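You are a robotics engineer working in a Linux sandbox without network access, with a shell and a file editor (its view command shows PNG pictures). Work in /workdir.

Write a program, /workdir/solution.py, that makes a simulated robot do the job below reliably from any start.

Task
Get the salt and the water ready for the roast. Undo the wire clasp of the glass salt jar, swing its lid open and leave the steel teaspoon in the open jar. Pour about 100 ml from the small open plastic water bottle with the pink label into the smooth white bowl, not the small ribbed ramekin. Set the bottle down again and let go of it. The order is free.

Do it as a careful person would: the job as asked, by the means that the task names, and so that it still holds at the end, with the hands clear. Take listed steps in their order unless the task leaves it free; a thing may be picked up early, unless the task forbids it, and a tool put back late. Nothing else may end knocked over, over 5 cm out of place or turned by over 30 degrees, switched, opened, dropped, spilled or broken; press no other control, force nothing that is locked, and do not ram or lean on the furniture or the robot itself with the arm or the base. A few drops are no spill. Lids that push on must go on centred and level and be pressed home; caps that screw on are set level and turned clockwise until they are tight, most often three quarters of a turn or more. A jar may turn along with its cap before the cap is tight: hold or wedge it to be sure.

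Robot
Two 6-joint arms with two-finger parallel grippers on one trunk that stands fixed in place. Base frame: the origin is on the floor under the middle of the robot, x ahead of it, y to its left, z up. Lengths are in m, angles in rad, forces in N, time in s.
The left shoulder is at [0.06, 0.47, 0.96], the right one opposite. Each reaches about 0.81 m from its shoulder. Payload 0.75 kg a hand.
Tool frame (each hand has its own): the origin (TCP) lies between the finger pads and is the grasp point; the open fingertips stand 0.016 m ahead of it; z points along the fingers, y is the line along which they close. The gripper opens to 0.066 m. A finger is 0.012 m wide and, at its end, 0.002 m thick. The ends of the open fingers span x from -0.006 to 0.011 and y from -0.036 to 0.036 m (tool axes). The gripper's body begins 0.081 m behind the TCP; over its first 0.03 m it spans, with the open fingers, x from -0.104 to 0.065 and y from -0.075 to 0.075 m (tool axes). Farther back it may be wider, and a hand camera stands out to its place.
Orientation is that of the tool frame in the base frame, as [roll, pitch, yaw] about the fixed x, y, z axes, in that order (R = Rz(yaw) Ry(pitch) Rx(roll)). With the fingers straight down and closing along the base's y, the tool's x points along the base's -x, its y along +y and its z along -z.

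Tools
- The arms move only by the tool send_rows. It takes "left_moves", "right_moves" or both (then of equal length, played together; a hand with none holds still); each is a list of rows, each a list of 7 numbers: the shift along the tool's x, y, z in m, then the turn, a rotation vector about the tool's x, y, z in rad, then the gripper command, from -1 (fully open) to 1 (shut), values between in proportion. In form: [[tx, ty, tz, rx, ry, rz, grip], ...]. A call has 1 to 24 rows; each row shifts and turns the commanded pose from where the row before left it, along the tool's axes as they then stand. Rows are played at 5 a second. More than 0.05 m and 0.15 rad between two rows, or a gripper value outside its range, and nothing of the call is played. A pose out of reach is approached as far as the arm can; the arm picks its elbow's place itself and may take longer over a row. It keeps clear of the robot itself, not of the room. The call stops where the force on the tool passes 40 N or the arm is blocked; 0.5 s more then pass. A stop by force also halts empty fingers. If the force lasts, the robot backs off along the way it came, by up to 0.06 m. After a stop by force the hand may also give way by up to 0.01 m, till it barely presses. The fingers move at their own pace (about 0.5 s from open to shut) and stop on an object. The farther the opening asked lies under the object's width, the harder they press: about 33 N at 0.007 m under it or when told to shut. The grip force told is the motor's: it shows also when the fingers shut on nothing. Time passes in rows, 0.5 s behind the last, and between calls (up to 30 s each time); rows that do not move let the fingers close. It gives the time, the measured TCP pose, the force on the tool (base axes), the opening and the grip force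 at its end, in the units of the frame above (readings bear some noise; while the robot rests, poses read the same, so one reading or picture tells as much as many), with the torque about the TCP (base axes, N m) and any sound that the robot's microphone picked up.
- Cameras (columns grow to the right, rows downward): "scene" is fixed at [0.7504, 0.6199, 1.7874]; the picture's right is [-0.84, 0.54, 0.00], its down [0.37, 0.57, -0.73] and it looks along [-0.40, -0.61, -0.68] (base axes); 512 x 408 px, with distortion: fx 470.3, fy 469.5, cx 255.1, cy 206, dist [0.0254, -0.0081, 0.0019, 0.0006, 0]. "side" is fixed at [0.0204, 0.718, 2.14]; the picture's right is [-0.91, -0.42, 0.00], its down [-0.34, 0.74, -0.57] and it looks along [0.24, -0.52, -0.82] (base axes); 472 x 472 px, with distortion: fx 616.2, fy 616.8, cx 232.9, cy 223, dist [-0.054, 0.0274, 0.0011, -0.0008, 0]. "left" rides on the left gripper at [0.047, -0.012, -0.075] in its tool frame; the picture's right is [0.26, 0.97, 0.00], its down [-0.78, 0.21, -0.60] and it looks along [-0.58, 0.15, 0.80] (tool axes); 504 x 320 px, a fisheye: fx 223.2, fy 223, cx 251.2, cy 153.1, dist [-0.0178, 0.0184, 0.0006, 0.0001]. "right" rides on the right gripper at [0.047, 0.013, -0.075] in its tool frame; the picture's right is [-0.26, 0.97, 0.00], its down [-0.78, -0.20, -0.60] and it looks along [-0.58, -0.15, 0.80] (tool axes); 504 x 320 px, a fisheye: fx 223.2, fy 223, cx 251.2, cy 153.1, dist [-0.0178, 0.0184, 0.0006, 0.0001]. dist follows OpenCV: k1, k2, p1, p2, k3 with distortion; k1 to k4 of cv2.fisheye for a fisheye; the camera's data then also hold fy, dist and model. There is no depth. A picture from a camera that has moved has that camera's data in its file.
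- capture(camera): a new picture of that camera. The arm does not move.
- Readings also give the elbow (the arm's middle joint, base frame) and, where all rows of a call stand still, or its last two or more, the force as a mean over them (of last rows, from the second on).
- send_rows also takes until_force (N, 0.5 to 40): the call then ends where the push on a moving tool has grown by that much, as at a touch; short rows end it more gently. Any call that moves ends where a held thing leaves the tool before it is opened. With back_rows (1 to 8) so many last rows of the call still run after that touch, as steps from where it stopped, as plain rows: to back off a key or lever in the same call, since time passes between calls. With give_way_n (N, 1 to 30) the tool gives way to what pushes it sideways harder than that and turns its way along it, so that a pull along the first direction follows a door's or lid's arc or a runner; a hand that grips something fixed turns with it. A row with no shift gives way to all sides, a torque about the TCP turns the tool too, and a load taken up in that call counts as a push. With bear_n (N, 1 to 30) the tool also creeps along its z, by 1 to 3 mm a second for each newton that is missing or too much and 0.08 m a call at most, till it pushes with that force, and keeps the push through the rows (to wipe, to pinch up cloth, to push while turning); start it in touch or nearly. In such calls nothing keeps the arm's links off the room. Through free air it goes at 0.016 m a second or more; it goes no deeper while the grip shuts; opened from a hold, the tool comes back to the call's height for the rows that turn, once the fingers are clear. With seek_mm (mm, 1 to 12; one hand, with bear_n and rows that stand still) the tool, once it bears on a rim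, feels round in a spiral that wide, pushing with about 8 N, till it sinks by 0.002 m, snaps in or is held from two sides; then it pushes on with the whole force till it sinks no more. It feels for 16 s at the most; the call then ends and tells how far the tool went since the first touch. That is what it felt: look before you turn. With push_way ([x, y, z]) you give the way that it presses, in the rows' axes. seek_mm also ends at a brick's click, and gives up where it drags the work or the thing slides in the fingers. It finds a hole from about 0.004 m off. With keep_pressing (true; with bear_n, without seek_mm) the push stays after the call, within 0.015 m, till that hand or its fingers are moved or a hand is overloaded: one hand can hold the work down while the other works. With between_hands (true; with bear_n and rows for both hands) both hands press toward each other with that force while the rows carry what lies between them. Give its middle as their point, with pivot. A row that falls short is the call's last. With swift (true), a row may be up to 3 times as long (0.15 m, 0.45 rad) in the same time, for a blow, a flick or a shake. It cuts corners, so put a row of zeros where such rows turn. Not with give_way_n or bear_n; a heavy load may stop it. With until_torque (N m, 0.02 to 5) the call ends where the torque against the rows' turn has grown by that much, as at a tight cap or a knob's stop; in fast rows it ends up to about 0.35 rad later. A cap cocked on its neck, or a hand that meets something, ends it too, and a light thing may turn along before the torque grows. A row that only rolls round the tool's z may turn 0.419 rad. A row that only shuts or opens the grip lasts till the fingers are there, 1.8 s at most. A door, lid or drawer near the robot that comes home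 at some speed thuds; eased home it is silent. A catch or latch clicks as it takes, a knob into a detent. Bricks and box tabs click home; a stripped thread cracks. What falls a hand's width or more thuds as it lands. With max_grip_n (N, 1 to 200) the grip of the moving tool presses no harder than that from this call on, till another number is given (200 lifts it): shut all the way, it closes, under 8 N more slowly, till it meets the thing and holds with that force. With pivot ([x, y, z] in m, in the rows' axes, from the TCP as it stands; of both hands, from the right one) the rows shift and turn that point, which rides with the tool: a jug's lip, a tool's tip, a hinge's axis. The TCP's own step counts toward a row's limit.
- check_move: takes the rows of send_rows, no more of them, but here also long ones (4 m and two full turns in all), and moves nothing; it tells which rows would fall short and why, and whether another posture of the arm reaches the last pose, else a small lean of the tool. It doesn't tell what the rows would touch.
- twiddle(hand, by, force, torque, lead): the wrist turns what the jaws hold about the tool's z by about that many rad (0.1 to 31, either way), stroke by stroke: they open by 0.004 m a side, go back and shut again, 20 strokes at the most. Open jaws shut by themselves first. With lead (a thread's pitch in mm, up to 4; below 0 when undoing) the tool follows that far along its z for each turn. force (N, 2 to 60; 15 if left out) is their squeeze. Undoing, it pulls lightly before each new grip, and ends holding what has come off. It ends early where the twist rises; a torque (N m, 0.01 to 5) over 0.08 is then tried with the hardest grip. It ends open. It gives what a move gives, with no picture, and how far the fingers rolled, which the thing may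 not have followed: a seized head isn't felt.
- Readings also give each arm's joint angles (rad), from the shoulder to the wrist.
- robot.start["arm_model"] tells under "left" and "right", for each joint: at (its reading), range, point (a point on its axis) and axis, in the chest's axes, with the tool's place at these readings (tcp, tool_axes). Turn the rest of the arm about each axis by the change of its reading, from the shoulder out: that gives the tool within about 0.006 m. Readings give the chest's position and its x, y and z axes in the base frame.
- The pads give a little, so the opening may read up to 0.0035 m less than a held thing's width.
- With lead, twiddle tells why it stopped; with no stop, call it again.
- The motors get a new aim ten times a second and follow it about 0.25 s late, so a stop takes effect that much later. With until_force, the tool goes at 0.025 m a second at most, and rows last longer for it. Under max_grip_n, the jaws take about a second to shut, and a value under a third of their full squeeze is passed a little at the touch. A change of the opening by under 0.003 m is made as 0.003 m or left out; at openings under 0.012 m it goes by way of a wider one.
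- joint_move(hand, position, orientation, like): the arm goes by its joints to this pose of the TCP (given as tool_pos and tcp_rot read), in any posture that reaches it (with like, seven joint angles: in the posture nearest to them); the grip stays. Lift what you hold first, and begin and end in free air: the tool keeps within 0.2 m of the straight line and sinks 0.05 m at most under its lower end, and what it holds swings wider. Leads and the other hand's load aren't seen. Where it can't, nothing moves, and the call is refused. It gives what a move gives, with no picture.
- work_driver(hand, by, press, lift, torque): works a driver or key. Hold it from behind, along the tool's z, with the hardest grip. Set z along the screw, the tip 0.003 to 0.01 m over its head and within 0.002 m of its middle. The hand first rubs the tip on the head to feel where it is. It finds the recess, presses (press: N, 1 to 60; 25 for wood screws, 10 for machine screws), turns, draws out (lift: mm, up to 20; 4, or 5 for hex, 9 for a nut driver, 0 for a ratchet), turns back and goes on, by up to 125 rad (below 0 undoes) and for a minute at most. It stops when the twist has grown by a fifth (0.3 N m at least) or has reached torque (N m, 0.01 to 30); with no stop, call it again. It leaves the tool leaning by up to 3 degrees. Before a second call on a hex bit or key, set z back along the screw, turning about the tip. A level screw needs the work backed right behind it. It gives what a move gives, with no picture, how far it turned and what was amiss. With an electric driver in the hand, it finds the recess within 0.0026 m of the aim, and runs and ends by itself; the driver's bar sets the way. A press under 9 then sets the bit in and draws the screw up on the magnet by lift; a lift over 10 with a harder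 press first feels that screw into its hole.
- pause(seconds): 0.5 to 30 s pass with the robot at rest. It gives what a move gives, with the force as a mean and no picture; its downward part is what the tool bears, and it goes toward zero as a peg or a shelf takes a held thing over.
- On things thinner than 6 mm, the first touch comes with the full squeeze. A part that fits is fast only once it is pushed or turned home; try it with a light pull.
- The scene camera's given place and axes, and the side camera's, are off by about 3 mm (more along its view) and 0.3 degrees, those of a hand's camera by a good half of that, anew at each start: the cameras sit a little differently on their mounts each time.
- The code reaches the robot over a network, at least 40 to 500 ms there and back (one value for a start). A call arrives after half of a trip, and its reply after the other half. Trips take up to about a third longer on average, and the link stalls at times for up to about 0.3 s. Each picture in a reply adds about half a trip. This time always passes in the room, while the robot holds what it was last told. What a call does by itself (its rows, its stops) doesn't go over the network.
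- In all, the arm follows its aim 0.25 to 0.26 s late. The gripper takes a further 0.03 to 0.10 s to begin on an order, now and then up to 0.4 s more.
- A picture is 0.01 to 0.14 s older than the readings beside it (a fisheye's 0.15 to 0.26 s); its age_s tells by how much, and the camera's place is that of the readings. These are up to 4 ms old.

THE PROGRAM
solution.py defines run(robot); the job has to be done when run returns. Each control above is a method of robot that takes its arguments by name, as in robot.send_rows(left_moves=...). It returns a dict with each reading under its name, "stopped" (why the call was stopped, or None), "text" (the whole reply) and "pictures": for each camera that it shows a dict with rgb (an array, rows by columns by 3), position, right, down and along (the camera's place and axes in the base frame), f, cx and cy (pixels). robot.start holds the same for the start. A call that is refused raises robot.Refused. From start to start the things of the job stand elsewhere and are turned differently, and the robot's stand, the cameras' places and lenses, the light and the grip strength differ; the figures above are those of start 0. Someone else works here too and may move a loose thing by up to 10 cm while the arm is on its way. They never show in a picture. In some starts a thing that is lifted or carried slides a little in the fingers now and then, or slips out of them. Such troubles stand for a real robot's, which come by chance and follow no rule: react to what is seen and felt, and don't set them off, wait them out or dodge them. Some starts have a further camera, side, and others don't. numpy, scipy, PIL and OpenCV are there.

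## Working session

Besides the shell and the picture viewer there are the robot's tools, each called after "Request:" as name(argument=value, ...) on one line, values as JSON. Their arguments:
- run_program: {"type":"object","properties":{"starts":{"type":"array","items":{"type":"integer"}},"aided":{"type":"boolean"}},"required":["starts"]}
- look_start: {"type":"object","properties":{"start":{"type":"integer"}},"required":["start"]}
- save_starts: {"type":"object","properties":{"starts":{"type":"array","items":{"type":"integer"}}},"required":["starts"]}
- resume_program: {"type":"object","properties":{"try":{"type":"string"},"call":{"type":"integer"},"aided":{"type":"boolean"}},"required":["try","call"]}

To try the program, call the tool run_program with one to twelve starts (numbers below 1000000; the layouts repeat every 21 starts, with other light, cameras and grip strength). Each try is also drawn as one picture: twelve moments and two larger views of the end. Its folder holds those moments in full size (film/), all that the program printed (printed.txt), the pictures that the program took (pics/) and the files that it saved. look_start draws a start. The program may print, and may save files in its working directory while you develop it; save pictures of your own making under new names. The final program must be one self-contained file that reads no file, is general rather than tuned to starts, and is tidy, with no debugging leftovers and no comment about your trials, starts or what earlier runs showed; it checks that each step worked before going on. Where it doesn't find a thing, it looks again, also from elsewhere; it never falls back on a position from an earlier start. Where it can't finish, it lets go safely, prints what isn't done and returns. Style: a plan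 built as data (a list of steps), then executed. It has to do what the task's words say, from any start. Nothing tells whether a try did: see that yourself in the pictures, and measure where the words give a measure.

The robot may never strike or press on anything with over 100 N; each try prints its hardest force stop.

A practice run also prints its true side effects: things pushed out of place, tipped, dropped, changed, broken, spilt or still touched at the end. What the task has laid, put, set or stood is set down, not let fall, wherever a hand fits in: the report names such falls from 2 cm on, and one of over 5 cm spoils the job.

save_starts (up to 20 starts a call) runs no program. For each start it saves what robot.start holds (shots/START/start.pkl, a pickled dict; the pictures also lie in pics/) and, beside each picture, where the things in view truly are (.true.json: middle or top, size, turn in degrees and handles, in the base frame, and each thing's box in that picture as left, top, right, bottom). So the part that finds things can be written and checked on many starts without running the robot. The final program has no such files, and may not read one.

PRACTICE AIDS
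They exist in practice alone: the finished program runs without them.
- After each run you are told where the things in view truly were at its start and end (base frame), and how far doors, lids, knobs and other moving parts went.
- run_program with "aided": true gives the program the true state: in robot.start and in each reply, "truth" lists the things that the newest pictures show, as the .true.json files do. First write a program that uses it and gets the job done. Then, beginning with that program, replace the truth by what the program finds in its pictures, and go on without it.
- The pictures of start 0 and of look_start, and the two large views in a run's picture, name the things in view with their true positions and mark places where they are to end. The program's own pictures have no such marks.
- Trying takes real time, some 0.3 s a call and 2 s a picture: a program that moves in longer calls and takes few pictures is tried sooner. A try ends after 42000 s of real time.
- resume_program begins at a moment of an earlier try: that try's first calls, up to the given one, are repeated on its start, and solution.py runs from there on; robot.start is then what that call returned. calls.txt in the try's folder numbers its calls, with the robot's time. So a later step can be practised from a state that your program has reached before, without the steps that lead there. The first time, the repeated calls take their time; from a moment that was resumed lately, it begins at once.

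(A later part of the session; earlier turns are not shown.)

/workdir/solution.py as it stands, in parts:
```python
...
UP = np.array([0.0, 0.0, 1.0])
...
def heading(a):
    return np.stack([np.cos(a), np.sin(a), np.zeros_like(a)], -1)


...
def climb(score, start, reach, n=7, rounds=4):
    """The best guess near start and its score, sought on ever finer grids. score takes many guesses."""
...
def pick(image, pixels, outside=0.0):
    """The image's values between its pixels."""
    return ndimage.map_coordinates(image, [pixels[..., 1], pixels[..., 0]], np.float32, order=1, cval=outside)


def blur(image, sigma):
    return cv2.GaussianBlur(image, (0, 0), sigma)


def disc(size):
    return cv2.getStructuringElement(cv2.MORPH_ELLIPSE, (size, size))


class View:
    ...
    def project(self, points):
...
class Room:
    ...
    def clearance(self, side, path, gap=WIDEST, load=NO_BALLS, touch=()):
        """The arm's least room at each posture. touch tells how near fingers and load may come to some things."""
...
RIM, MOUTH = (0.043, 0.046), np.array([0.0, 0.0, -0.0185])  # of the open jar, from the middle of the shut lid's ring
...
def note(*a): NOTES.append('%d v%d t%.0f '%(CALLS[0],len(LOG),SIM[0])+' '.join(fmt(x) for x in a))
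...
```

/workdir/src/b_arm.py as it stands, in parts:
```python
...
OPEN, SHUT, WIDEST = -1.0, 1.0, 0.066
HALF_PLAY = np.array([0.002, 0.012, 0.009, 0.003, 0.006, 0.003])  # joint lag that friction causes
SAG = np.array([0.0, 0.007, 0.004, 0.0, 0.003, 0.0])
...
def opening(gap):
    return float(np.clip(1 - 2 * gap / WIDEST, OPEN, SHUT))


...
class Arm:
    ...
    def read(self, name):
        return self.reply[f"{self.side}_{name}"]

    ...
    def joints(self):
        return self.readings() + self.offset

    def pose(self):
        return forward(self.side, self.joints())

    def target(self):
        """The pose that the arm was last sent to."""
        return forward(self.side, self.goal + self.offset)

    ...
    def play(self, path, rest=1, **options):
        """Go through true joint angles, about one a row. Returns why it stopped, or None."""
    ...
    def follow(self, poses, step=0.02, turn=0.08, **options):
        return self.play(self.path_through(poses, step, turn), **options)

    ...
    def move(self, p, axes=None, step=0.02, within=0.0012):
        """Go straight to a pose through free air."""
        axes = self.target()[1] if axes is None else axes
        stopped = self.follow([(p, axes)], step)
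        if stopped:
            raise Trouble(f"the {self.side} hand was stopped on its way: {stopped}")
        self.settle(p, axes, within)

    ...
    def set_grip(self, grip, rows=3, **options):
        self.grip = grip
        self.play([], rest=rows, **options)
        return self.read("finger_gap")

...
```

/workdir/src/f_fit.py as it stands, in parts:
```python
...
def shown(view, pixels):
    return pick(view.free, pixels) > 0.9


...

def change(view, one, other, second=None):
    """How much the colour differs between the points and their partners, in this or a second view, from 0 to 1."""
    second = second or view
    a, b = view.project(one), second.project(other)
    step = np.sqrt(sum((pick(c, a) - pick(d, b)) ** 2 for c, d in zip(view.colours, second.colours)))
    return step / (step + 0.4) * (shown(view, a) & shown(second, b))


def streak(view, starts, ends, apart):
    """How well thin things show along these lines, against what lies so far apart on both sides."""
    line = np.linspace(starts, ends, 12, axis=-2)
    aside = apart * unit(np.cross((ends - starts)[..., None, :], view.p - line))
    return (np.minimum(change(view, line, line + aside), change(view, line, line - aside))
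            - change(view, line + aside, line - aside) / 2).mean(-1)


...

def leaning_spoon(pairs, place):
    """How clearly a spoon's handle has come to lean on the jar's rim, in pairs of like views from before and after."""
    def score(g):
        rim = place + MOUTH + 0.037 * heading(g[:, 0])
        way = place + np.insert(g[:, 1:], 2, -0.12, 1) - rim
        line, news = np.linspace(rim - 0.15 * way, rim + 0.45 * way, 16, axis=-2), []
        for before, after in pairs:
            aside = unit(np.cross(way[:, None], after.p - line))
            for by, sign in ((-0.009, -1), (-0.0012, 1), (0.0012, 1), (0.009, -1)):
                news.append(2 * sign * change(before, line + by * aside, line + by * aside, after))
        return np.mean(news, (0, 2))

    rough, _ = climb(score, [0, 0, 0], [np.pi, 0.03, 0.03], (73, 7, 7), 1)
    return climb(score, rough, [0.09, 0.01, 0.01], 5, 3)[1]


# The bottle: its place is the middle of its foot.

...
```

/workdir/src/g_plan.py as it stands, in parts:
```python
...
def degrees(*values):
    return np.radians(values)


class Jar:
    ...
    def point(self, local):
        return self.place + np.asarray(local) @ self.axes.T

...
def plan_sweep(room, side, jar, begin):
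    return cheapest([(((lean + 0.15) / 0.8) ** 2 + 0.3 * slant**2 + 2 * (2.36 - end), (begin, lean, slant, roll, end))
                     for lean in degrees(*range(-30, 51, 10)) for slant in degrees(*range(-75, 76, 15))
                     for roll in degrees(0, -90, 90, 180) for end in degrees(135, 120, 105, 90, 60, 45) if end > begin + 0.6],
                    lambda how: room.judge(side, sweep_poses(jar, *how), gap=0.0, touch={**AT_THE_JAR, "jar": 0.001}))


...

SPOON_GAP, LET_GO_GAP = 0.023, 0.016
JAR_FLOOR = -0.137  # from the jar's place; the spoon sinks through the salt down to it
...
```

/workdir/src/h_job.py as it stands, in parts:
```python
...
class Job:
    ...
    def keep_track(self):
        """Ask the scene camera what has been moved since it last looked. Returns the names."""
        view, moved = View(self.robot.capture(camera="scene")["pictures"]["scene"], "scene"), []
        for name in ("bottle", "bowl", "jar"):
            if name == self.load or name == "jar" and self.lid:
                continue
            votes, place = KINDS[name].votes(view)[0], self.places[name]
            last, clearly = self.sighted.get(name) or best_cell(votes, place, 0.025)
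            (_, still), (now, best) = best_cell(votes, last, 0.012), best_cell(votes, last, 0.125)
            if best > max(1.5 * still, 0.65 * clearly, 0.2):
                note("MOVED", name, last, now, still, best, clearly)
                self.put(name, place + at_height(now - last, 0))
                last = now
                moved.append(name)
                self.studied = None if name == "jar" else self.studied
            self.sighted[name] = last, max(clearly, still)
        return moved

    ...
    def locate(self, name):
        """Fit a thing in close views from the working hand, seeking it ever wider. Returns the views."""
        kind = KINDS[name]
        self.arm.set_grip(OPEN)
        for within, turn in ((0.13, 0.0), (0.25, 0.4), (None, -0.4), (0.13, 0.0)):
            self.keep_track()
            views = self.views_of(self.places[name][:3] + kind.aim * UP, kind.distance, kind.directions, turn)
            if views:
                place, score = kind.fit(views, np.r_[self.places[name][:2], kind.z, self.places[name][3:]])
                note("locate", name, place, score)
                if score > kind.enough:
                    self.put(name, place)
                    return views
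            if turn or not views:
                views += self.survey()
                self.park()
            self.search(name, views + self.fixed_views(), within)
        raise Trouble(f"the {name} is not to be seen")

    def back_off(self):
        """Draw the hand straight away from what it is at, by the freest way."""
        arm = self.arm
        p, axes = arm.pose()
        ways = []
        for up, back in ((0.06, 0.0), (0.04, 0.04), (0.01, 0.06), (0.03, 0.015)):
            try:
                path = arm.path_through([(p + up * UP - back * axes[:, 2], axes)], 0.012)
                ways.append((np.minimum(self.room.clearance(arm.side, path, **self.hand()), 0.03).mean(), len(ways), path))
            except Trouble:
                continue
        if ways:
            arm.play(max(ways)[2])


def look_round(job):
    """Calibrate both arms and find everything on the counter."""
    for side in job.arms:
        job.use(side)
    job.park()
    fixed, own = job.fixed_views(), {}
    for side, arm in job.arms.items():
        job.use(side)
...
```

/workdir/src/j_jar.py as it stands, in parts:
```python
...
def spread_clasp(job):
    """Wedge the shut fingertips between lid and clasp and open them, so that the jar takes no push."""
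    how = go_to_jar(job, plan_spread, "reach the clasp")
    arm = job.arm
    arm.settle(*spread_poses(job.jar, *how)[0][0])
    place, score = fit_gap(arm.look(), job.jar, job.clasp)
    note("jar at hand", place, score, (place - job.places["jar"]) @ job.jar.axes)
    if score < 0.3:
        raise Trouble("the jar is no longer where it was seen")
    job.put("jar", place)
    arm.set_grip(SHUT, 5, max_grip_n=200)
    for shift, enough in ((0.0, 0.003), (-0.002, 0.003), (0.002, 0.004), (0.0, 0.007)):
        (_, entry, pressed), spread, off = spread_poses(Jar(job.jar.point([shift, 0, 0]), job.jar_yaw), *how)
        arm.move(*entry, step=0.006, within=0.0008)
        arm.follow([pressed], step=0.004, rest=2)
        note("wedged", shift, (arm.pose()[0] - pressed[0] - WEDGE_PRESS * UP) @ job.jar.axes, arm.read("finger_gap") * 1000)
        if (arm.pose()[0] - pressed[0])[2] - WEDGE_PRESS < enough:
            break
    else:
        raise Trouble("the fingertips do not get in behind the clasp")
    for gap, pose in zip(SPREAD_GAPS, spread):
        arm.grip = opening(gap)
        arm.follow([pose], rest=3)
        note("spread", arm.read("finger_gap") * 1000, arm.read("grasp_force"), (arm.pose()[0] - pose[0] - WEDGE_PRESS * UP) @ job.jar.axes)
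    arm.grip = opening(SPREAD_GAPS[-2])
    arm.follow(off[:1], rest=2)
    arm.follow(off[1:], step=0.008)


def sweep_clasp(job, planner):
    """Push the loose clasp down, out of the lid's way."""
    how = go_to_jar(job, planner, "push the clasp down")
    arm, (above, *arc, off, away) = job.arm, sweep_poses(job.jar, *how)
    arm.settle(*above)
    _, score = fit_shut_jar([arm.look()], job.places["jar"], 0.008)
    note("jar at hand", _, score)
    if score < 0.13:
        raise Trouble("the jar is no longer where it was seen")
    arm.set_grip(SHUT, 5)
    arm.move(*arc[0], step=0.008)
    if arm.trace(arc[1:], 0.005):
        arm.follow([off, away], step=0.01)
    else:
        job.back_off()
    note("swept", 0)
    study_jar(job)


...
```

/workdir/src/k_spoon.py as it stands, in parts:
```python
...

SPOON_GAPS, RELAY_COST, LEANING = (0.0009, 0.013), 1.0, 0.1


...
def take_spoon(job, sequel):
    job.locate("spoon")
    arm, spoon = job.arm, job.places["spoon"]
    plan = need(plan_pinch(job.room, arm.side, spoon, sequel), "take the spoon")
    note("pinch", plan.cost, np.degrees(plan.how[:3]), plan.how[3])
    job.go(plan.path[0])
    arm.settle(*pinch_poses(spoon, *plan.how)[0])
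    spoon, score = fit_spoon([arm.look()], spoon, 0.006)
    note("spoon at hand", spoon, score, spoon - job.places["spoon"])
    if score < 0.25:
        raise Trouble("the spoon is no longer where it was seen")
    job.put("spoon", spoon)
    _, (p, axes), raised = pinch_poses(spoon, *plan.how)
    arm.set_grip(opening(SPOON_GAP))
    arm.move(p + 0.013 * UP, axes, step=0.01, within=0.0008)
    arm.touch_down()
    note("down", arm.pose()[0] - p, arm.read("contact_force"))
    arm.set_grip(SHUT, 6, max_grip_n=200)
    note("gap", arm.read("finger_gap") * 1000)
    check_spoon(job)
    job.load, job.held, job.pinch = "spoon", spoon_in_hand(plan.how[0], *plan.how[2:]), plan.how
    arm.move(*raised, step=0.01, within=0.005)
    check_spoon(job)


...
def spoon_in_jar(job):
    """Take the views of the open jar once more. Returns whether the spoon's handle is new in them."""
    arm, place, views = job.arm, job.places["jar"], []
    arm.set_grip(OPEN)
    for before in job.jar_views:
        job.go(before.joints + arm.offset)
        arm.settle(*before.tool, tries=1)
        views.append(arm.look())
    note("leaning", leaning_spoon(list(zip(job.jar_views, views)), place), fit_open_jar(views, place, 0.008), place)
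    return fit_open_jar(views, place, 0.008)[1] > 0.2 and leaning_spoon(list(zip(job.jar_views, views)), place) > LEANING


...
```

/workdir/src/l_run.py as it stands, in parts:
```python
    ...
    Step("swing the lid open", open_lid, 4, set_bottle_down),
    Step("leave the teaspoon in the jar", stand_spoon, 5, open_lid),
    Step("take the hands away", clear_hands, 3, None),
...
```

```bash
cd /workdir && cat > ed.py <<'EOF'
def sub(f,a,b):
    f='/workdir/src/'+f; s=open(f).read(); assert s.count(a)==1,(f,s.count(a),a); open(f,'w').write(s.replace(a,b))
def cut(f,a,b,new):
    f='/workdir/src/'+f; s=open(f).read(); i=s.index(a); j=s.index(b,i); open(f,'w').write(s[:i]+new+s[j:])
EOF
python3 - <<'EOF'
from ed import *
cut('f_fit.py','def change(','def streak','''def change(view, one, other):
    """How much the colour differs between the points and their partners, from 0 to 1."""
    a, b = view.project(one), view.project(other)
    step = np.sqrt(sum((pick(c, a) - pick(c, b)) ** 2 for c in view.colours))
    return step / (step + 0.4) * (shown(view, a) & shown(view, b))


def novelty(before, after):
    """For two like views, a function that tells how surely something new shows at given points, from 0 to 1."""
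    old, new, shares = blur(before.shade, 0.7), blur(after.shade, 0.7), np.linspace(0, 1, 21)
    old = np.interp(old, np.quantile(old, shares), np.quantile(new, shares)).astype(np.float32)
    darkest, brightest = cv2.erode(old, disc(7)), cv2.dilate(old, disc(7))

    def at(points):
        a, b = before.project(points), after.project(points)
        beyond = np.maximum(pick(new, b) - pick(brightest, a), pick(darkest, a) - pick(new, b))
        return np.clip((beyond - 0.03) / 0.15, 0, 1) * (shown(before, a) & shown(after, b))

    return at


''')
cut('f_fit.py','def leaning_spoon','# The bottle: its place','''def leaning_spoon(earlier, later, place):
    """How clearly a spoon has come to lean in the jar at this place, between the earlier views and like later ones."""
    news = [novelty(*pair) for pair in zip(earlier, later)]

    def score(g):
        rim = place + MOUTH + 0.037 * heading(g[:, 0])
        way = place + np.insert(g[:, 1:], 2, -0.12, 1) - rim
        line = np.linspace(rim - 0.15 * way, rim + 0.8 * way, 16, axis=-2)
        return np.mean([np.sqrt(new(line).mean(1)) for new in news], 0) ** 2

    return climb(score, [0, 0, 0], [np.pi, 0.03, 0.03], (73, 7, 7), 1)[1]


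''')
sub('k_spoon.py','1.0, 0.1\n','1.0, 0.27\n')
sub('k_spoon.py','note("leaning", leaning_spoon(list(zip(job.jar_views, views)), place)','note("leaning", leaning_spoon(job.jar_views, views, place)')
sub('k_spoon.py','leaning_spoon(list(zip(job.jar_views, views)), place)','leaning_spoon(job.jar_views, views, place)')
sub('k_spoon.py','''    arm.set_grip(OPEN)
    for before''','''    job.open_hand()
    for before''')
sub('k_spoon.py','''    arm.set_grip(SHUT, 6, max_grip_n=200)
''','''    arm.grip, rise = opening(NARROW_GAP), SPOON_GAP / 2 * abs(axes[2, 1])  # canted fingers leave the counter as they close
    arm.follow([(arm.target()[0] - 1.5 * rise * UP, axes)], step=0.002, rest=3, max_grip_n=200)
    note("narrow", arm.pose()[0] - p, arm.read("contact_force"), arm.read("finger_gap") * 1000)
    arm.set_grip(SHUT, 6)
''')
sub('g_plan.py','SPOON_GAP, LET_GO_GAP = 0.023, 0.016','SPOON_GAP, NARROW_GAP, LET_GO_GAP = 0.023, 0.0125, 0.016')
sub('b_arm.py','[0.002, 0.012, 0.009, 0.003, 0.006, 0.003]','[0.002, 0.016, 0.007, 0.002, 0.004, 0.002]')
sub('h_job.py','''        self.arm.set_grip(OPEN)
        for within''','''        self.open_hand()
        for within''')
sub('h_job.py','''            arm.play(max(ways)[2])
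''','''            arm.play(max(ways)[2])

    def open_hand(self):
        """Open the fingers wide, where they have the room."""
        for _ in range(2):
            if self.room.clearance(self.arm.side, [self.arm.joints()])[0] < 0.012:
                note("back off to open")
                self.back_off()
        self.arm.set_grip(OPEN)
''')
sub('h_job.py','0.65 * clearly, 0.2)','0.65 * clearly, np.clip(0.85 * clearly, 0.2, 0.35))')
sub('g_plan.py','''degrees(135, 120, 105, 90, 60, 45) if end > begin + 0.6]''','''degrees(135, 120, 105, 90, 60)
                     if end > max(begin + 0.6, lean + 0.8)]''')
sub('j_jar.py','''        arm.follow([off, away], step=0.01)
''','''        arm.follow([off], step=0.01)
        arm.move(*away, step=0.01, within=0.005)
''')
sub('j_jar.py','''    arm.follow(off[1:], step=0.008)
''','''    arm.move(*off[1], step=0.008, within=0.005)
''')
sub('j_jar.py','''    for shift, enough in''','''    wide = 0.0025 * (how[0] > 0.3)  # a hand that leans in over the lid tends to land on it
    for shift, enough in''')
sub('j_jar.py','point([shift, 0, 0])','point([wide + shift, 0, 0])')
sub('l_run.py','stand_spoon, 5','stand_spoon, 7')
EOF
echo "PLAN=[s for s in PLAN if s.do is not pour_water]" > x3.py
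cat > tidy.py <<'EOF'
"""src -> final.py without the note() lines; reports unused names"""
import glob,re,ast,collections
s=''.join(open(f).read() for f in sorted(glob.glob('/workdir/src/[a-l]_*.py')))
s=re.sub(r'^ *note\(.*\)\n','',s,flags=re.M)
assert 'note(' not in s
open('/workdir/final.py','w').write(s)
t=ast.parse(s); words=collections.Counter(re.findall(r'\w+',s))
names={n.id for n in ast.walk(t) if isinstance(n,ast.Name) and isinstance(n.ctx,ast.Store)}|{n.name for n in ast.walk(t) if isinstance(n,(ast.FunctionDef,ast.ClassDef))}|{n.attr for n in ast.walk(t) if isinstance(n,ast.Attribute) and isinstance(n.ctx,ast.Store)}|{(a.asname or a.name) for n in ast.walk(t) if isinstance(n,(ast.Import,ast.ImportFrom)) for a in n.names}
print('once:',[n for n in names if words[n]==1])
for f in ast.walk(t):
    if isinstance(f,ast.FunctionDef):
        st={n.id for n in ast.walk(f) if isinstance(n,ast.Name) and isinstance(n.ctx,ast.Store)}|{a.arg for a in f.args.args}; ld={n.id for n in ast.walk(f) if isinstance(n,ast.Name) and isinstance(n.ctx,ast.Load)}
        if st-ld-{'_','self'}: print('unused in',f.name,st-ld-{'_'})
print(len(s.split('\n')),'lines; longest',sorted(len(l) for l in s.split('\n'))[-8:], 'triple blanks',s.count('\n\n\n\n'))
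EOF
python3 tidy.py; ./mk.sh x3.py
```

```text
once: ['at_level']
2304 lines; longest [124, 124, 125, 129, 132, 135, 137, 141] triple blanks 1
```

Request:
run_program(starts=[250,271,292,229,179,200,191,206,192,193], aided=true)

```text
start 250: the program ran to its end; ended at 304 s after 265 calls; force stops 0; side effects: none; picture: runs/036_start250/film.png
truly, at the start (base frame, m): wire clasp middle [0.663, -0.097, 1.029], turned to 0.0 degrees (shut 0.0, open 150.0); salt jar lid middle [0.606, -0.093, 1.03], turned to -0.0 degrees (shut 0.0, open 125.0); teaspoon middle [0.406, -0.009, 0.897], turned 94.0 degrees; salt jar middle [0.606, -0.093, 0.954], turned 86.0 degrees; water bottle middle [0.507, 0.272, 0.971], turned -89.0 degrees; white bowl middle [0.629, 0.056, 0.925], turned 175.0 degrees; white onion slice middle [0.333, -0.453, 0.959], turned -90.0 degrees; rosemary sprig middle [0.368, -0.473, 0.968], turned 165.0 degrees; potato chunk middle [0.313, -0.461, 0.953], turned 150.0 degrees; red pepper strip middle [0.34, -0.48, 0.944], turned -9.0 degrees; tomato wedge middle [0.344, -0.537, 0.95], turned -65.0 degrees; rosemary sprig middle [0.369, -0.368, 0.973], turned -146.0 degrees; green pepper strip middle [0.287, -0.386, 0.951], turned -23.0 degrees; potato chunk middle [0.327, -0.428, 0.939], turned -179.0 degrees; rosemary sprig middle [0.395, -0.498, 0.95], turned 126.0 degrees; tomato wedge middle [0.384, -0.532, 0.949], turned -5.0 degrees
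truly, at the end (base frame, m): wire clasp middle [0.675, -0.098, 1.026], turned to 27.7 degrees (shut 0.0, open 150.0); salt jar lid middle [0.606, -0.093, 1.03], turned to -0.0 degrees (shut 0.0, open 125.0); teaspoon middle [0.406, -0.009, 0.897], turned 94.0 degrees; salt jar middle [0.606, -0.093, 0.954], turned 86.0 degrees; water bottle middle [0.507, 0.272, 0.971], turned -89.0 degrees; white bowl middle [0.629, 0.056, 0.925], turned 175.0 degrees; white onion slice middle [0.333, -0.453, 0.959], turned -90.0 degrees; potato chunk middle [0.271, -0.349, 0.97], turned -120.0 degrees; potato chunk middle [0.313, -0.461, 0.953], turned 150.0 degrees; green pepper strip middle [0.287, -0.386, 0.951], turned -23.0 degrees; rosemary sprig middle [0.368, -0.473, 0.968], turned 165.0 degrees; red pepper strip middle [0.34, -0.48, 0.944], turned -9.0 degrees; tomato wedge middle [0.344, -0.537, 0.95], turned -65.0 degrees; potato chunk middle [0.327, -0.428, 0.939], turned -179.0 degrees; pan handle middle [0.29, -0.477, 0.922], turned to -0.0 degrees (shut 0.0, open 95.0); potato chunk middle [0.291, -0.401, 0.93], turned 170.0 degrees
truly, parts that move: wire clasp turns from 0 (shut) to 150 (open) degrees: 0 at the start, 0 to 27.7 on the way, 27.7 at the end; salt jar lid turns from 0 (shut) to 125 (open) degrees: -0 at the start, -0 to -0 on the way, -0 at the end; pan handle turns from 0 (shut) to 95 (open) degrees: -0 at the start, -0 to -0 on the way, -0 at the end
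Not done: swing the lid open (there is no free way to reach the lid).
Not done: leave the teaspoon in the jar (an earlier step is not done).

start 271: the program ran to its end; ended at 434 s after 288 calls; force stops 0; side effects: none; picture: runs/036_start271/film.png
truly, at the start (base frame, m): wire clasp middle [0.663, -0.097, 1.029], turned to 0.0 degrees (shut 0.0, open 150.0); salt jar lid middle [0.606, -0.093, 1.03], turned to -0.0 degrees (shut 0.0, open 125.0); teaspoon middle [0.406, -0.009, 0.897], turned 94.0 degrees; salt jar middle [0.606, -0.093, 0.954], turned 86.0 degrees; water bottle middle [0.507, 0.272, 0.971], turned -89.0 degrees; white bowl middle [0.629, 0.056, 0.925], turned 175.0 degrees; white onion slice middle [0.333, -0.453, 0.959], turned -90.0 degrees; rosemary sprig middle [0.368, -0.473, 0.968], turned 165.0 degrees; potato chunk middle [0.313, -0.461, 0.953], turned 150.0 degrees; red pepper strip middle [0.34, -0.48, 0.944], turned -9.0 degrees; tomato wedge middle [0.344, -0.537, 0.95], turned -65.0 degrees; rosemary sprig middle [0.369, -0.368, 0.973], turned -146.0 degrees; green pepper strip middle [0.287, -0.386, 0.951], turned -23.0 degrees; potato chunk middle [0.327, -0.428, 0.939], turned -179.0 degrees; rosemary sprig middle [0.395, -0.498, 0.95], turned 126.0 degrees; tomato wedge middle [0.384, -0.532, 0.949], turned -5.0 degrees
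truly, at the end (base frame, m): wire clasp middle [0.674, -0.098, 1.027], turned to 24.7 degrees (shut 0.0, open 150.0); salt jar lid middle [0.606, -0.093, 1.03], turned to -0.0 degrees (shut 0.0, open 125.0); teaspoon middle [0.406, -0.009, 0.897], turned 94.0 degrees; salt jar middle [0.606, -0.093, 0.954], turned 86.0 degrees; water bottle middle [0.507, 0.272, 0.971], turned -89.0 degrees; white bowl middle [0.629, 0.056, 0.925], turned 175.0 degrees; white onion slice middle [0.333, -0.453, 0.959], turned -90.0 degrees; potato chunk middle [0.271, -0.349, 0.97], turned -120.0 degrees; potato chunk middle [0.313, -0.461, 0.953], turned 150.0 degrees; green pepper strip middle [0.287, -0.386, 0.951], turned -23.0 degrees; rosemary sprig middle [0.368, -0.473, 0.968], turned 165.0 degrees; red pepper strip middle [0.34, -0.48, 0.944], turned -9.0 degrees; tomato wedge middle [0.344, -0.537, 0.95], turned -65.0 degrees; potato chunk middle [0.327, -0.428, 0.939], turned -179.0 degrees; pan handle middle [0.29, -0.477, 0.922], turned to -0.0 degrees (shut 0.0, open 95.0); potato chunk middle [0.291, -0.401, 0.93], turned 170.0 degrees
truly, parts that move: wire clasp turns from 0 (shut) to 150 (open) degrees: 0 at the start, 0 to 24.7 on the way, 24.7 at the end; salt jar lid turns from 0 (shut) to 125 (open) degrees: -0 at the start, -0 to -0 on the way, -0 at the end; pan handle turns from 0 (shut) to 95 (open) degrees: -0 at the start, -0 to -0 on the way, -0 at the end
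Not done: swing the lid open (there is no free way to reach the lid).
Not done: leave the teaspoon in the jar (an earlier step is not done).

start 292: the program ran to its end; ended at 1000 s after 903 calls; force stops 0; side effects: none; picture: runs/036_start292/film.png
truly, at the start (base frame, m): wire clasp middle [0.663, -0.097, 1.029], turned to 0.0 degrees (shut 0.0, open 150.0); salt jar lid middle [0.606, -0.093, 1.03], turned to -0.0 degrees (shut 0.0, open 125.0); teaspoon middle [0.406, -0.009, 0.897], turned 94.0 degrees; salt jar middle [0.606, -0.093, 0.954], turned 86.0 degrees; water bottle middle [0.507, 0.272, 0.971], turned -89.0 degrees; white bowl middle [0.629, 0.056, 0.925], turned 175.0 degrees; white onion slice middle [0.333, -0.453, 0.959], turned -90.0 degrees; rosemary sprig middle [0.368, -0.473, 0.968], turned 165.0 degrees; potato chunk middle [0.313, -0.461, 0.953], turned 150.0 degrees; red pepper strip middle [0.34, -0.48, 0.944], turned -9.0 degrees; tomato wedge middle [0.344, -0.537, 0.95], turned -65.0 degrees; rosemary sprig middle [0.369, -0.368, 0.973], turned -146.0 degrees; green pepper strip middle [0.287, -0.386, 0.951], turned -23.0 degrees; potato chunk middle [0.327, -0.428, 0.939], turned -179.0 degrees; rosemary sprig middle [0.395, -0.498, 0.95], turned 126.0 degrees; tomato wedge middle [0.384, -0.532, 0.949], turned -5.0 degrees
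truly, at the end (base frame, m): wire clasp middle [0.673, -0.098, 1.027], turned to 23.7 degrees (shut 0.0, open 150.0); salt jar lid middle [0.606, -0.102, 1.03], turned to -0.0 degrees (shut 0.0, open 125.0); teaspoon middle [0.406, -0.009, 0.897], turned 94.0 degrees; salt jar middle [0.606, -0.102, 0.954], turned 94.0 degrees; water bottle middle [0.507, 0.272, 0.971], turned -89.0 degrees; white bowl middle [0.629, 0.056, 0.925], turned 175.0 degrees; white onion slice middle [0.333, -0.453, 0.959], turned -90.0 degrees; potato chunk middle [0.271, -0.349, 0.97], turned -120.0 degrees; potato chunk middle [0.313, -0.461, 0.953], turned 150.0 degrees; green pepper strip middle [0.287, -0.386, 0.951], turned -23.0 degrees; rosemary sprig middle [0.368, -0.473, 0.968], turned 165.0 degrees; red pepper strip middle [0.34, -0.48, 0.944], turned -9.0 degrees; tomato wedge middle [0.344, -0.537, 0.95], turned -65.0 degrees; potato chunk middle [0.327, -0.428, 0.939], turned -179.0 degrees; pan handle middle [0.29, -0.477, 0.922], turned to -0.0 degrees (shut 0.0, open 95.0); potato chunk middle [0.291, -0.401, 0.93], turned 170.0 degrees
truly, parts that move: wire clasp turns from 0 (shut) to 150 (open) degrees: 0 at the start, 0 to 23.7 on the way, 23.7 at the end; salt jar lid turns from 0 (shut) to 125 (open) degrees: -0 at the start, -0 to -0 on the way, -0 at the end; pan handle turns from 0 (shut) to 95 (open) degrees: -0 at the start, -0 to -0 on the way, -0 at the end
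Not done: undo the clasp (the clasp is still shut).
Not done: push the clasp down (an earlier step is not done).
Not done: swing the lid open (there is no free way to reach the lid).
Not done: leave the teaspoon in the jar (an earlier step is not done).

start 229: the program ran to its end; ended at 512 s after 383 calls; force stops 0; side effects: none; picture: runs/036_start229/film.png
truly, at the start (base frame, m): wire clasp middle [0.663, -0.097, 1.029], turned to 0.0 degrees (shut 0.0, open 150.0); salt jar lid middle [0.606, -0.093, 1.03], turned to -0.0 degrees (shut 0.0, open 125.0); teaspoon middle [0.406, -0.009, 0.897], turned 94.0 degrees; salt jar middle [0.606, -0.093, 0.954], turned 86.0 degrees; water bottle middle [0.507, 0.272, 0.971], turned -89.0 degrees; white bowl middle [0.629, 0.056, 0.925], turned 175.0 degrees; white onion slice middle [0.333, -0.453, 0.959], turned -90.0 degrees; rosemary sprig middle [0.368, -0.473, 0.968], turned 165.0 degrees; potato chunk middle [0.313, -0.461, 0.953], turned 150.0 degrees; red pepper strip middle [0.34, -0.48, 0.944], turned -9.0 degrees; tomato wedge middle [0.344, -0.537, 0.95], turned -65.0 degrees; rosemary sprig middle [0.369, -0.368, 0.973], turned -146.0 degrees; green pepper strip middle [0.287, -0.386, 0.951], turned -23.0 degrees; potato chunk middle [0.327, -0.428, 0.939], turned -179.0 degrees; rosemary sprig middle [0.395, -0.498, 0.95], turned 126.0 degrees; tomato wedge middle [0.384, -0.532, 0.949], turned -5.0 degrees
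truly, at the end (base frame, m): wire clasp middle [0.673, -0.1, 1.026], turned to 25.7 degrees (shut 0.0, open 150.0); salt jar lid middle [0.606, -0.093, 1.03], turned to -0.0 degrees (shut 0.0, open 125.0); teaspoon middle [0.406, -0.009, 0.897], turned 94.0 degrees; salt jar middle [0.605, -0.093, 0.954], turned 84.0 degrees; water bottle middle [0.507, 0.272, 0.971], turned -89.0 degrees; white bowl middle [0.629, 0.056, 0.925], turned 175.0 degrees; white onion slice middle [0.333, -0.453, 0.959], turned -90.0 degrees; potato chunk middle [0.271, -0.349, 0.97], turned -120.0 degrees; potato chunk middle [0.313, -0.461, 0.953], turned 150.0 degrees; green pepper strip middle [0.287, -0.386, 0.951], turned -23.0 degrees; rosemary sprig middle [0.368, -0.473, 0.968], turned 165.0 degrees; red pepper strip middle [0.34, -0.48, 0.944], turned -9.0 degrees; tomato wedge middle [0.344, -0.537, 0.95], turned -65.0 degrees; potato chunk middle [0.327, -0.428, 0.939], turned -179.0 degrees; pan handle middle [0.29, -0.477, 0.922], turned to -0.0 degrees (shut 0.0, open 95.0); potato chunk middle [0.291, -0.401, 0.93], turned 170.0 degrees
truly, parts that move: wire clasp turns from 0 (shut) to 150 (open) degrees: 0 at the start, 0 to 25.7 on the way, 25.7 at the end; salt jar lid turns from 0 (shut) to 125 (open) degrees: -0 at the start, -0 to -0 on the way, -0 at the end; pan handle turns from 0 (shut) to 95 (open) degrees: -0 at the start, -0 to -0 on the way, -0 at the end
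Not done: swing the lid open (there is no free way to reach the lid).
Not done: leave the teaspoon in the jar (an earlier step is not done).

start 179: the program ran to its end; ended at 526 s after 438 calls; force stops 0; side effects: none; picture: runs/036_start179/film.png
truly, at the start (base frame, m): wire clasp middle [0.347, -0.137, 1.029], turned to 0.0 degrees (shut 0.0, open 150.0); salt jar lid middle [0.404, -0.134, 1.03], turned to -0.0 degrees (shut 0.0, open 125.0); teaspoon middle [0.361, -0.021, 0.897], turned -160.0 degrees; salt jar middle [0.404, -0.134, 0.954], turned -87.0 degrees; water bottle middle [0.587, 0.086, 0.971], turned -95.0 degrees; white bowl middle [0.666, -0.074, 0.925], turned -67.0 degrees; potato chunk middle [0.33, -0.418, 0.963], turned -29.0 degrees; rosemary sprig middle [0.371, -0.397, 0.959], turned 14.0 degrees; potato chunk middle [0.271, -0.449, 0.97], turned -120.0 degrees; rosemary sprig middle [0.372, -0.428, 0.966], turned -92.0 degrees; potato chunk middle [0.366, -0.397, 0.931], turned -54.0 degrees; potato chunk middle [0.291, -0.434, 0.936], turned 79.0 degrees; green pepper strip middle [0.414, -0.368, 0.939], turned 179.0 degrees; potato chunk middle [0.326, -0.418, 0.93], turned 132.0 degrees; potato chunk middle [0.404, -0.387, 0.939], turned 109.0 degrees; red onion slice middle [0.327, -0.459, 0.952], turned 2.0 degrees
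truly, at the end (base frame, m): wire clasp middle [0.334, -0.133, 0.981], turned to 146.3 degrees (shut 0.0, open 150.0); salt jar lid middle [0.495, -0.131, 1.063], turned to 125.0 degrees (shut 0.0, open 125.0); teaspoon middle [0.418, -0.143, 0.972], turned 143.0 degrees; salt jar middle [0.404, -0.132, 0.954], turned -89.0 degrees; water bottle middle [0.587, 0.086, 0.971], turned -95.0 degrees; white bowl middle [0.666, -0.074, 0.925], turned -67.0 degrees; potato chunk middle [0.271, -0.449, 0.97], turned -120.0 degrees; green pepper strip middle [0.287, -0.486, 0.951], turned -23.0 degrees; potato chunk middle [0.33, -0.418, 0.963], turned -29.0 degrees; red onion slice middle [0.327, -0.459, 0.952], turned 2.0 degrees; rosemary sprig middle [0.369, -0.468, 0.973], turned -146.0 degrees; potato chunk middle [0.291, -0.434, 0.936], turned 79.0 degrees; white onion slice middle [0.333, -0.553, 0.959], turned -90.0 degrees; green pepper strip middle [0.344, -0.481, 0.95], turned 172.0 degrees; tomato wedge middle [0.298, -0.472, 0.928], turned 149.0 degrees; potato chunk middle [0.313, -0.561, 0.953], turned 150.0 degrees
truly, parts that move: wire clasp turns from 0 (shut) to 150 (open) degrees: 0 at the start, 0 to 146.3 on the way, 146.3 at the end; salt jar lid turns from 0 (shut) to 125 (open) degrees: -0 at the start, -0 to 125 on the way, 125 at the end; cutlery drawer slides from 0 (shut) to 400 (open) mm: 0 at the start, 0 to 0 on the way, 0 at the end

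start 200: the program ran to its end; ended at 476 s after 392 calls; force stops 0; side effects: none; picture: runs/036_start200/film.png
truly, at the start (base frame, m): wire clasp middle [0.347, -0.137, 1.029], turned to 0.0 degrees (shut 0.0, open 150.0); salt jar lid middle [0.404, -0.134, 1.03], turned to -0.0 degrees (shut 0.0, open 125.0); teaspoon middle [0.361, -0.021, 0.897], turned -160.0 degrees; salt jar middle [0.404, -0.134, 0.954], turned -87.0 degrees; water bottle middle [0.587, 0.086, 0.971], turned -95.0 degrees; white bowl middle [0.666, -0.074, 0.925], turned -67.0 degrees; potato chunk middle [0.271, -0.449, 0.97], turned -120.0 degrees; rosemary sprig middle [0.369, -0.468, 0.973], turned -146.0 degrees; potato chunk middle [0.331, -0.418, 0.963], turned -29.0 degrees; red onion slice middle [0.327, -0.459, 0.952], turned 2.0 degrees; green pepper strip middle [0.287, -0.486, 0.951], turned -23.0 degrees; rosemary sprig middle [0.372, -0.428, 0.966], turned -92.0 degrees; green pepper strip middle [0.344, -0.481, 0.95], turned 172.0 degrees; white onion slice middle [0.333, -0.553, 0.959], turned -90.0 degrees; potato chunk middle [0.291, -0.434, 0.936], turned 79.0 degrees; rosemary sprig middle [0.371, -0.397, 0.959], turned 14.0 degrees
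truly, at the end (base frame, m): wire clasp middle [0.333, -0.133, 0.982], turned to 140.1 degrees (shut 0.0, open 150.0); salt jar lid middle [0.496, -0.133, 1.063], turned to 125.0 degrees (shut 0.0, open 125.0); teaspoon middle [0.41, -0.138, 0.973], turned 133.0 degrees; salt jar middle [0.405, -0.133, 0.954], turned -90.0 degrees; water bottle middle [0.587, 0.086, 0.971], turned -95.0 degrees; white bowl middle [0.666, -0.074, 0.925], turned -67.0 degrees; potato chunk middle [0.271, -0.449, 0.97], turned -120.0 degrees; green pepper strip middle [0.287, -0.486, 0.951], turned -23.0 degrees; potato chunk middle [0.331, -0.418, 0.963], turned -29.0 degrees; red onion slice middle [0.327, -0.459, 0.952], turned 2.0 degrees; rosemary sprig middle [0.369, -0.468, 0.973], turned -146.0 degrees; potato chunk middle [0.291, -0.434, 0.936], turned 79.0 degrees; white onion slice middle [0.333, -0.553, 0.959], turned -90.0 degrees; tomato wedge middle [0.298, -0.472, 0.928], turned 149.0 degrees; green pepper strip middle [0.344, -0.481, 0.95], turned 172.0 degrees; potato chunk middle [0.313, -0.561, 0.953], turned 150.0 degrees
truly, parts that move: wire clasp turns from 0 (shut) to 150 (open) degrees: 0 at the start, 0 to 140.1 on the way, 140.1 at the end; salt jar lid turns from 0 (shut) to 125 (open) degrees: -0 at the start, -0 to 125 on the way, 125 at the end; cutlery drawer slides from 0 (shut) to 400 (open) mm: 0 at the start, 0 to 0 on the way, 0 at the end

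start 191: the program ran to its end; ended at 964 s after 725 calls; force stops 0; side effects: none; picture: runs/036_start191/film.png
truly, at the start (base frame, m): wire clasp middle [0.458, -0.066, 1.029], turned to 0.0 degrees (shut 0.0, open 150.0); salt jar lid middle [0.457, -0.123, 1.03], turned to -0.0 degrees (shut 0.0, open 125.0); teaspoon middle [0.374, -0.083, 0.897], turned 93.0 degrees; salt jar middle [0.457, -0.123, 0.954], turned 178.0 degrees; water bottle middle [0.463, 0.162, 0.971], turned 120.0 degrees; white bowl middle [0.681, -0.125, 0.925], turned 160.0 degrees; potato chunk middle [0.33, -0.418, 0.963], turned -29.0 degrees; rosemary sprig middle [0.371, -0.397, 0.959], turned 14.0 degrees; green pepper strip middle [0.414, -0.368, 0.939], turned 179.0 degrees; potato chunk middle [0.271, -0.449, 0.97], turned -120.0 degrees; rosemary sprig middle [0.372, -0.428, 0.966], turned -92.0 degrees; potato chunk middle [0.366, -0.397, 0.931], turned -54.0 degrees; potato chunk middle [0.404, -0.387, 0.939], turned 109.0 degrees; water bottle cap middle [0.45, 0.27, 0.898], turned 180.0 degrees; rosemary sprig middle [0.497, -0.353, 0.966], turned 134.0 degrees; potato chunk middle [0.291, -0.434, 0.936], turned 79.0 degrees
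truly, at the end (base frame, m): wire clasp middle [0.457, -0.055, 0.98], turned to 148.8 degrees (shut 0.0, open 150.0); salt jar lid middle [0.455, -0.215, 1.063], turned to 125.0 degrees (shut 0.0, open 125.0); teaspoon middle [0.439, -0.11, 0.975], turned -50.0 degrees; salt jar middle [0.456, -0.123, 0.954], turned 179.0 degrees; water bottle middle [0.463, 0.162, 0.971], turned 120.0 degrees; white bowl middle [0.681, -0.125, 0.925], turned 160.0 degrees; potato chunk middle [0.271, -0.449, 0.97], turned -120.0 degrees; green pepper strip middle [0.287, -0.486, 0.951], turned -23.0 degrees; potato chunk middle [0.33, -0.418, 0.963], turned -29.0 degrees; red onion slice middle [0.327, -0.459, 0.952], turned 2.0 degrees; rosemary sprig middle [0.369, -0.468, 0.973], turned -146.0 degrees; potato chunk middle [0.291, -0.434, 0.936], turned 79.0 degrees; white onion slice middle [0.333, -0.553, 0.959], turned -90.0 degrees; tomato wedge middle [0.298, -0.472, 0.928], turned 149.0 degrees; green pepper strip middle [0.344, -0.481, 0.95], turned 172.0 degrees; potato chunk middle [0.313, -0.561, 0.953], turned 150.0 degrees
truly, parts that move: wire clasp turns from 0 (shut) to 150 (open) degrees: 0 at the start, 0 to 148.8 on the way, 148.8 at the end; salt jar lid turns from 0 (shut) to 125 (open) degrees: -0 at the start, -0 to 125 on the way, 125 at the end; cutlery drawer slides from 0 (shut) to 400 (open) mm: 0 at the start, 0 to 0 on the way, 0 at the end

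start 206: the program ran to its end; ended at 466 s after 373 calls; force stops 0; side effects: none; picture: runs/036_start206/film.png
truly, at the start (base frame, m): wire clasp middle [0.484, 0.074, 1.029], turned to 0.0 degrees (shut 0.0, open 150.0); salt jar lid middle [0.427, 0.07, 1.03], turned to -0.0 degrees (shut 0.0, open 125.0); teaspoon middle [0.343, 0.206, 0.897], turned 148.0 degrees; salt jar middle [0.427, 0.07, 0.954], turned 94.0 degrees; water bottle middle [0.486, 0.315, 0.971], turned 180.0 degrees; white bowl middle [0.6, 0.15, 0.925], turned 106.0 degrees; tomato wedge middle [0.294, -0.387, 0.95], turned -65.0 degrees; tomato wedge middle [0.334, -0.382, 0.949], turned -5.0 degrees; potato chunk middle [0.341, -0.42, 0.937], turned -99.0 degrees; tomato wedge middle [0.314, -0.417, 0.926], turned -69.0 degrees; rosemary sprig middle [0.384, -0.379, 0.953], turned -64.0 degrees; rosemary sprig middle [0.318, -0.323, 0.968], turned 165.0 degrees; rosemary sprig middle [0.345, -0.348, 0.95], turned 126.0 degrees; red onion slice middle [0.335, -0.383, 0.927], turned 84.0 degrees; potato chunk middle [0.289, -0.361, 0.929], turned -5.0 degrees; potato chunk middle [0.377, -0.415, 0.925], turned -124.0 degrees
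truly, at the end (base frame, m): wire clasp middle [0.495, 0.082, 0.982], turned to 140.2 degrees (shut 0.0, open 150.0); salt jar lid middle [0.334, 0.06, 1.063], turned to 125.0 degrees (shut 0.0, open 125.0); teaspoon middle [0.421, 0.06, 0.98], turned 69.0 degrees; salt jar middle [0.424, 0.072, 0.954], turned 98.0 degrees; water bottle middle [0.486, 0.315, 0.971], turned 180.0 degrees; white bowl middle [0.6, 0.15, 0.925], turned 106.0 degrees; tomato wedge middle [0.294, -0.387, 0.95], turned -65.0 degrees; tomato wedge middle [0.334, -0.382, 0.949], turned -5.0 degrees; tomato wedge middle [0.314, -0.417, 0.926], turned -69.0 degrees; potato chunk middle [0.341, -0.42, 0.937], turned -99.0 degrees; rosemary sprig middle [0.318, -0.323, 0.968], turned 165.0 degrees; potato chunk middle [0.289, -0.361, 0.929], turned -5.0 degrees; red pepper strip middle [0.29, -0.33, 0.944], turned -9.0 degrees; white onion slice middle [0.283, -0.303, 0.959], turned -90.0 degrees; potato chunk middle [0.263, -0.311, 0.953], turned 150.0 degrees; rosemary sprig middle [0.345, -0.348, 0.95], turned 126.0 degrees
truly, parts that move: wire clasp turns from 0 (shut) to 150 (open) degrees: 0 at the start, 0 to 140.2 on the way, 140.2 at the end; salt jar lid turns from 0 (shut) to 125 (open) degrees: -0 at the start, -0 to 125 on the way, 125 at the end

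start 192: the program ran to its end; ended at 530 s after 363 calls; force stops 0; side effects: none; picture: runs/036_start192/film.png
truly, at the start (base frame, m): wire clasp middle [0.438, 0.032, 1.029], turned to 0.0 degrees (shut 0.0, open 150.0); salt jar lid middle [0.404, -0.014, 1.03], turned to -0.0 degrees (shut 0.0, open 125.0); teaspoon middle [0.371, 0.224, 0.897], turned 106.0 degrees; salt jar middle [0.404, -0.014, 0.954], turned 144.0 degrees; water bottle middle [0.546, 0.317, 0.971], turned -25.0 degrees; white bowl middle [0.615, 0.074, 0.925], turned -171.0 degrees; rosemary sprig middle [0.318, -0.423, 0.968], turned 165.0 degrees; tomato wedge middle [0.294, -0.487, 0.95], turned -65.0 degrees; tomato wedge middle [0.334, -0.482, 0.949], turned -5.0 degrees; white onion slice middle [0.283, -0.403, 0.959], turned -90.0 degrees; rosemary sprig middle [0.345, -0.448, 0.95], turned 126.0 degrees; red pepper strip middle [0.29, -0.43, 0.944], turned -9.0 degrees; potato chunk middle [0.263, -0.411, 0.953], turned 150.0 degrees; rosemary sprig middle [0.384, -0.479, 0.953], turned -64.0 degrees; potato chunk middle [0.289, -0.461, 0.929], turned -5.0 degrees; potato chunk middle [0.341, -0.52, 0.937], turned -99.0 degrees
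truly, at the end (base frame, m): wire clasp middle [0.451, 0.046, 0.986], turned to 129.2 degrees (shut 0.0, open 150.0); salt jar lid middle [0.348, -0.085, 1.063], turned to 125.0 degrees (shut 0.0, open 125.0); teaspoon middle [0.405, -0.021, 0.977], turned 96.0 degrees; salt jar middle [0.404, -0.014, 0.954], turned 142.0 degrees; water bottle middle [0.546, 0.317, 0.971], turned -25.0 degrees; white bowl middle [0.615, 0.074, 0.925], turned -171.0 degrees; white onion slice middle [0.283, -0.403, 0.959], turned -90.0 degrees; rosemary sprig middle [0.318, -0.423, 0.968], turned 165.0 degrees; tomato wedge middle [0.294, -0.487, 0.95], turned -65.0 degrees; potato chunk middle [0.263, -0.411, 0.953], turned 150.0 degrees; red pepper strip middle [0.29, -0.43, 0.944], turned -9.0 degrees; tomato wedge middle [0.334, -0.482, 0.949], turned -5.0 degrees; potato chunk middle [0.289, -0.461, 0.929], turned -5.0 degrees; green pepper strip middle [0.237, -0.336, 0.951], turned -23.0 degrees; rosemary sprig middle [0.345, -0.448, 0.95], turned 126.0 degrees; pan handle middle [0.24, -0.427, 0.922], turned to -0.0 degrees (shut 0.0, open 95.0)
truly, parts that move: wire clasp turns from 0 (shut) to 150 (open) degrees: 0 at the start, 0 to 129.2 on the way, 129.2 at the end; salt jar lid turns from 0 (shut) to 125 (open) degrees: -0 at the start, -0 to 125 on the way, 125 at the end; cutlery drawer slides from 0 (shut) to 400 (open) mm: 0 at the start, 0 to 0 on the way, 0 at the end; pan handle turns from 0 (shut) to 95 (open) degrees: -0 at the start, -0 to -0 on the way, -0 at the end

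start 193: the program ran to its end; ended at 444 s after 385 calls; force stops 0; side effects: none; picture: runs/036_start193/film.png
truly, at the start (base frame, m): wire clasp middle [0.403, -0.02, 1.029], turned to 0.0 degrees (shut 0.0, open 150.0); salt jar lid middle [0.46, -0.02, 1.03], turned to -0.0 degrees (shut 0.0, open 125.0); teaspoon middle [0.409, 0.116, 0.897], turned 105.0 degrees; salt jar middle [0.46, -0.02, 0.954], turned -90.0 degrees; water bottle middle [0.46, 0.322, 0.971], turned -19.0 degrees; white bowl middle [0.63, 0.013, 0.925], turned -157.0 degrees; rosemary sprig middle [0.318, -0.423, 0.968], turned 165.0 degrees; tomato wedge middle [0.294, -0.487, 0.95], turned -65.0 degrees; tomato wedge middle [0.334, -0.482, 0.949], turned -5.0 degrees; white onion slice middle [0.283, -0.403, 0.959], turned -90.0 degrees; rosemary sprig middle [0.345, -0.448, 0.95], turned 126.0 degrees; red pepper strip middle [0.29, -0.43, 0.944], turned -9.0 degrees; potato chunk middle [0.263, -0.411, 0.953], turned 150.0 degrees; rosemary sprig middle [0.384, -0.479, 0.953], turned -64.0 degrees; potato chunk middle [0.289, -0.461, 0.929], turned -5.0 degrees; potato chunk middle [0.341, -0.52, 0.937], turned -99.0 degrees
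truly, at the end (base frame, m): wire clasp middle [0.379, -0.017, 0.998], turned to 98.6 degrees (shut 0.0, open 150.0); salt jar lid middle [0.552, -0.019, 1.063], turned to 125.0 degrees (shut 0.0, open 125.0); teaspoon middle [0.475, -0.023, 0.981], turned 166.0 degrees; salt jar middle [0.46, -0.018, 0.954], turned -91.0 degrees; water bottle middle [0.46, 0.322, 0.971], turned -19.0 degrees; white bowl middle [0.63, 0.013, 0.925], turned -157.0 degrees; white onion slice middle [0.283, -0.403, 0.959], turned -90.0 degrees; rosemary sprig middle [0.318, -0.423, 0.968], turned 165.0 degrees; tomato wedge middle [0.294, -0.487, 0.95], turned -65.0 degrees; potato chunk middle [0.263, -0.411, 0.953], turned 150.0 degrees; red pepper strip middle [0.29, -0.43, 0.944], turned -9.0 degrees; tomato wedge middle [0.334, -0.482, 0.949], turned -5.0 degrees; potato chunk middle [0.289, -0.461, 0.929], turned -5.0 degrees; rosemary sprig middle [0.345, -0.448, 0.95], turned 126.0 degrees; pan handle middle [0.24, -0.427, 0.922], turned to -0.0 degrees (shut 0.0, open 95.0); green pepper strip middle [0.237, -0.336, 0.951], turned -23.0 degrees
truly, parts that move: wire clasp turns from 0 (shut) to 150 (open) degrees: 0 at the start, 0 to 127.7 on the way, 98.6 at the end; salt jar lid turns from 0 (shut) to 125 (open) degrees: -0 at the start, -0 to 125 on the way, 125 at the end; pan handle turns from 0 (shut) to 95 (open) degrees: -0 at the start, -0 to -0 on the way, -0 at the end
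```

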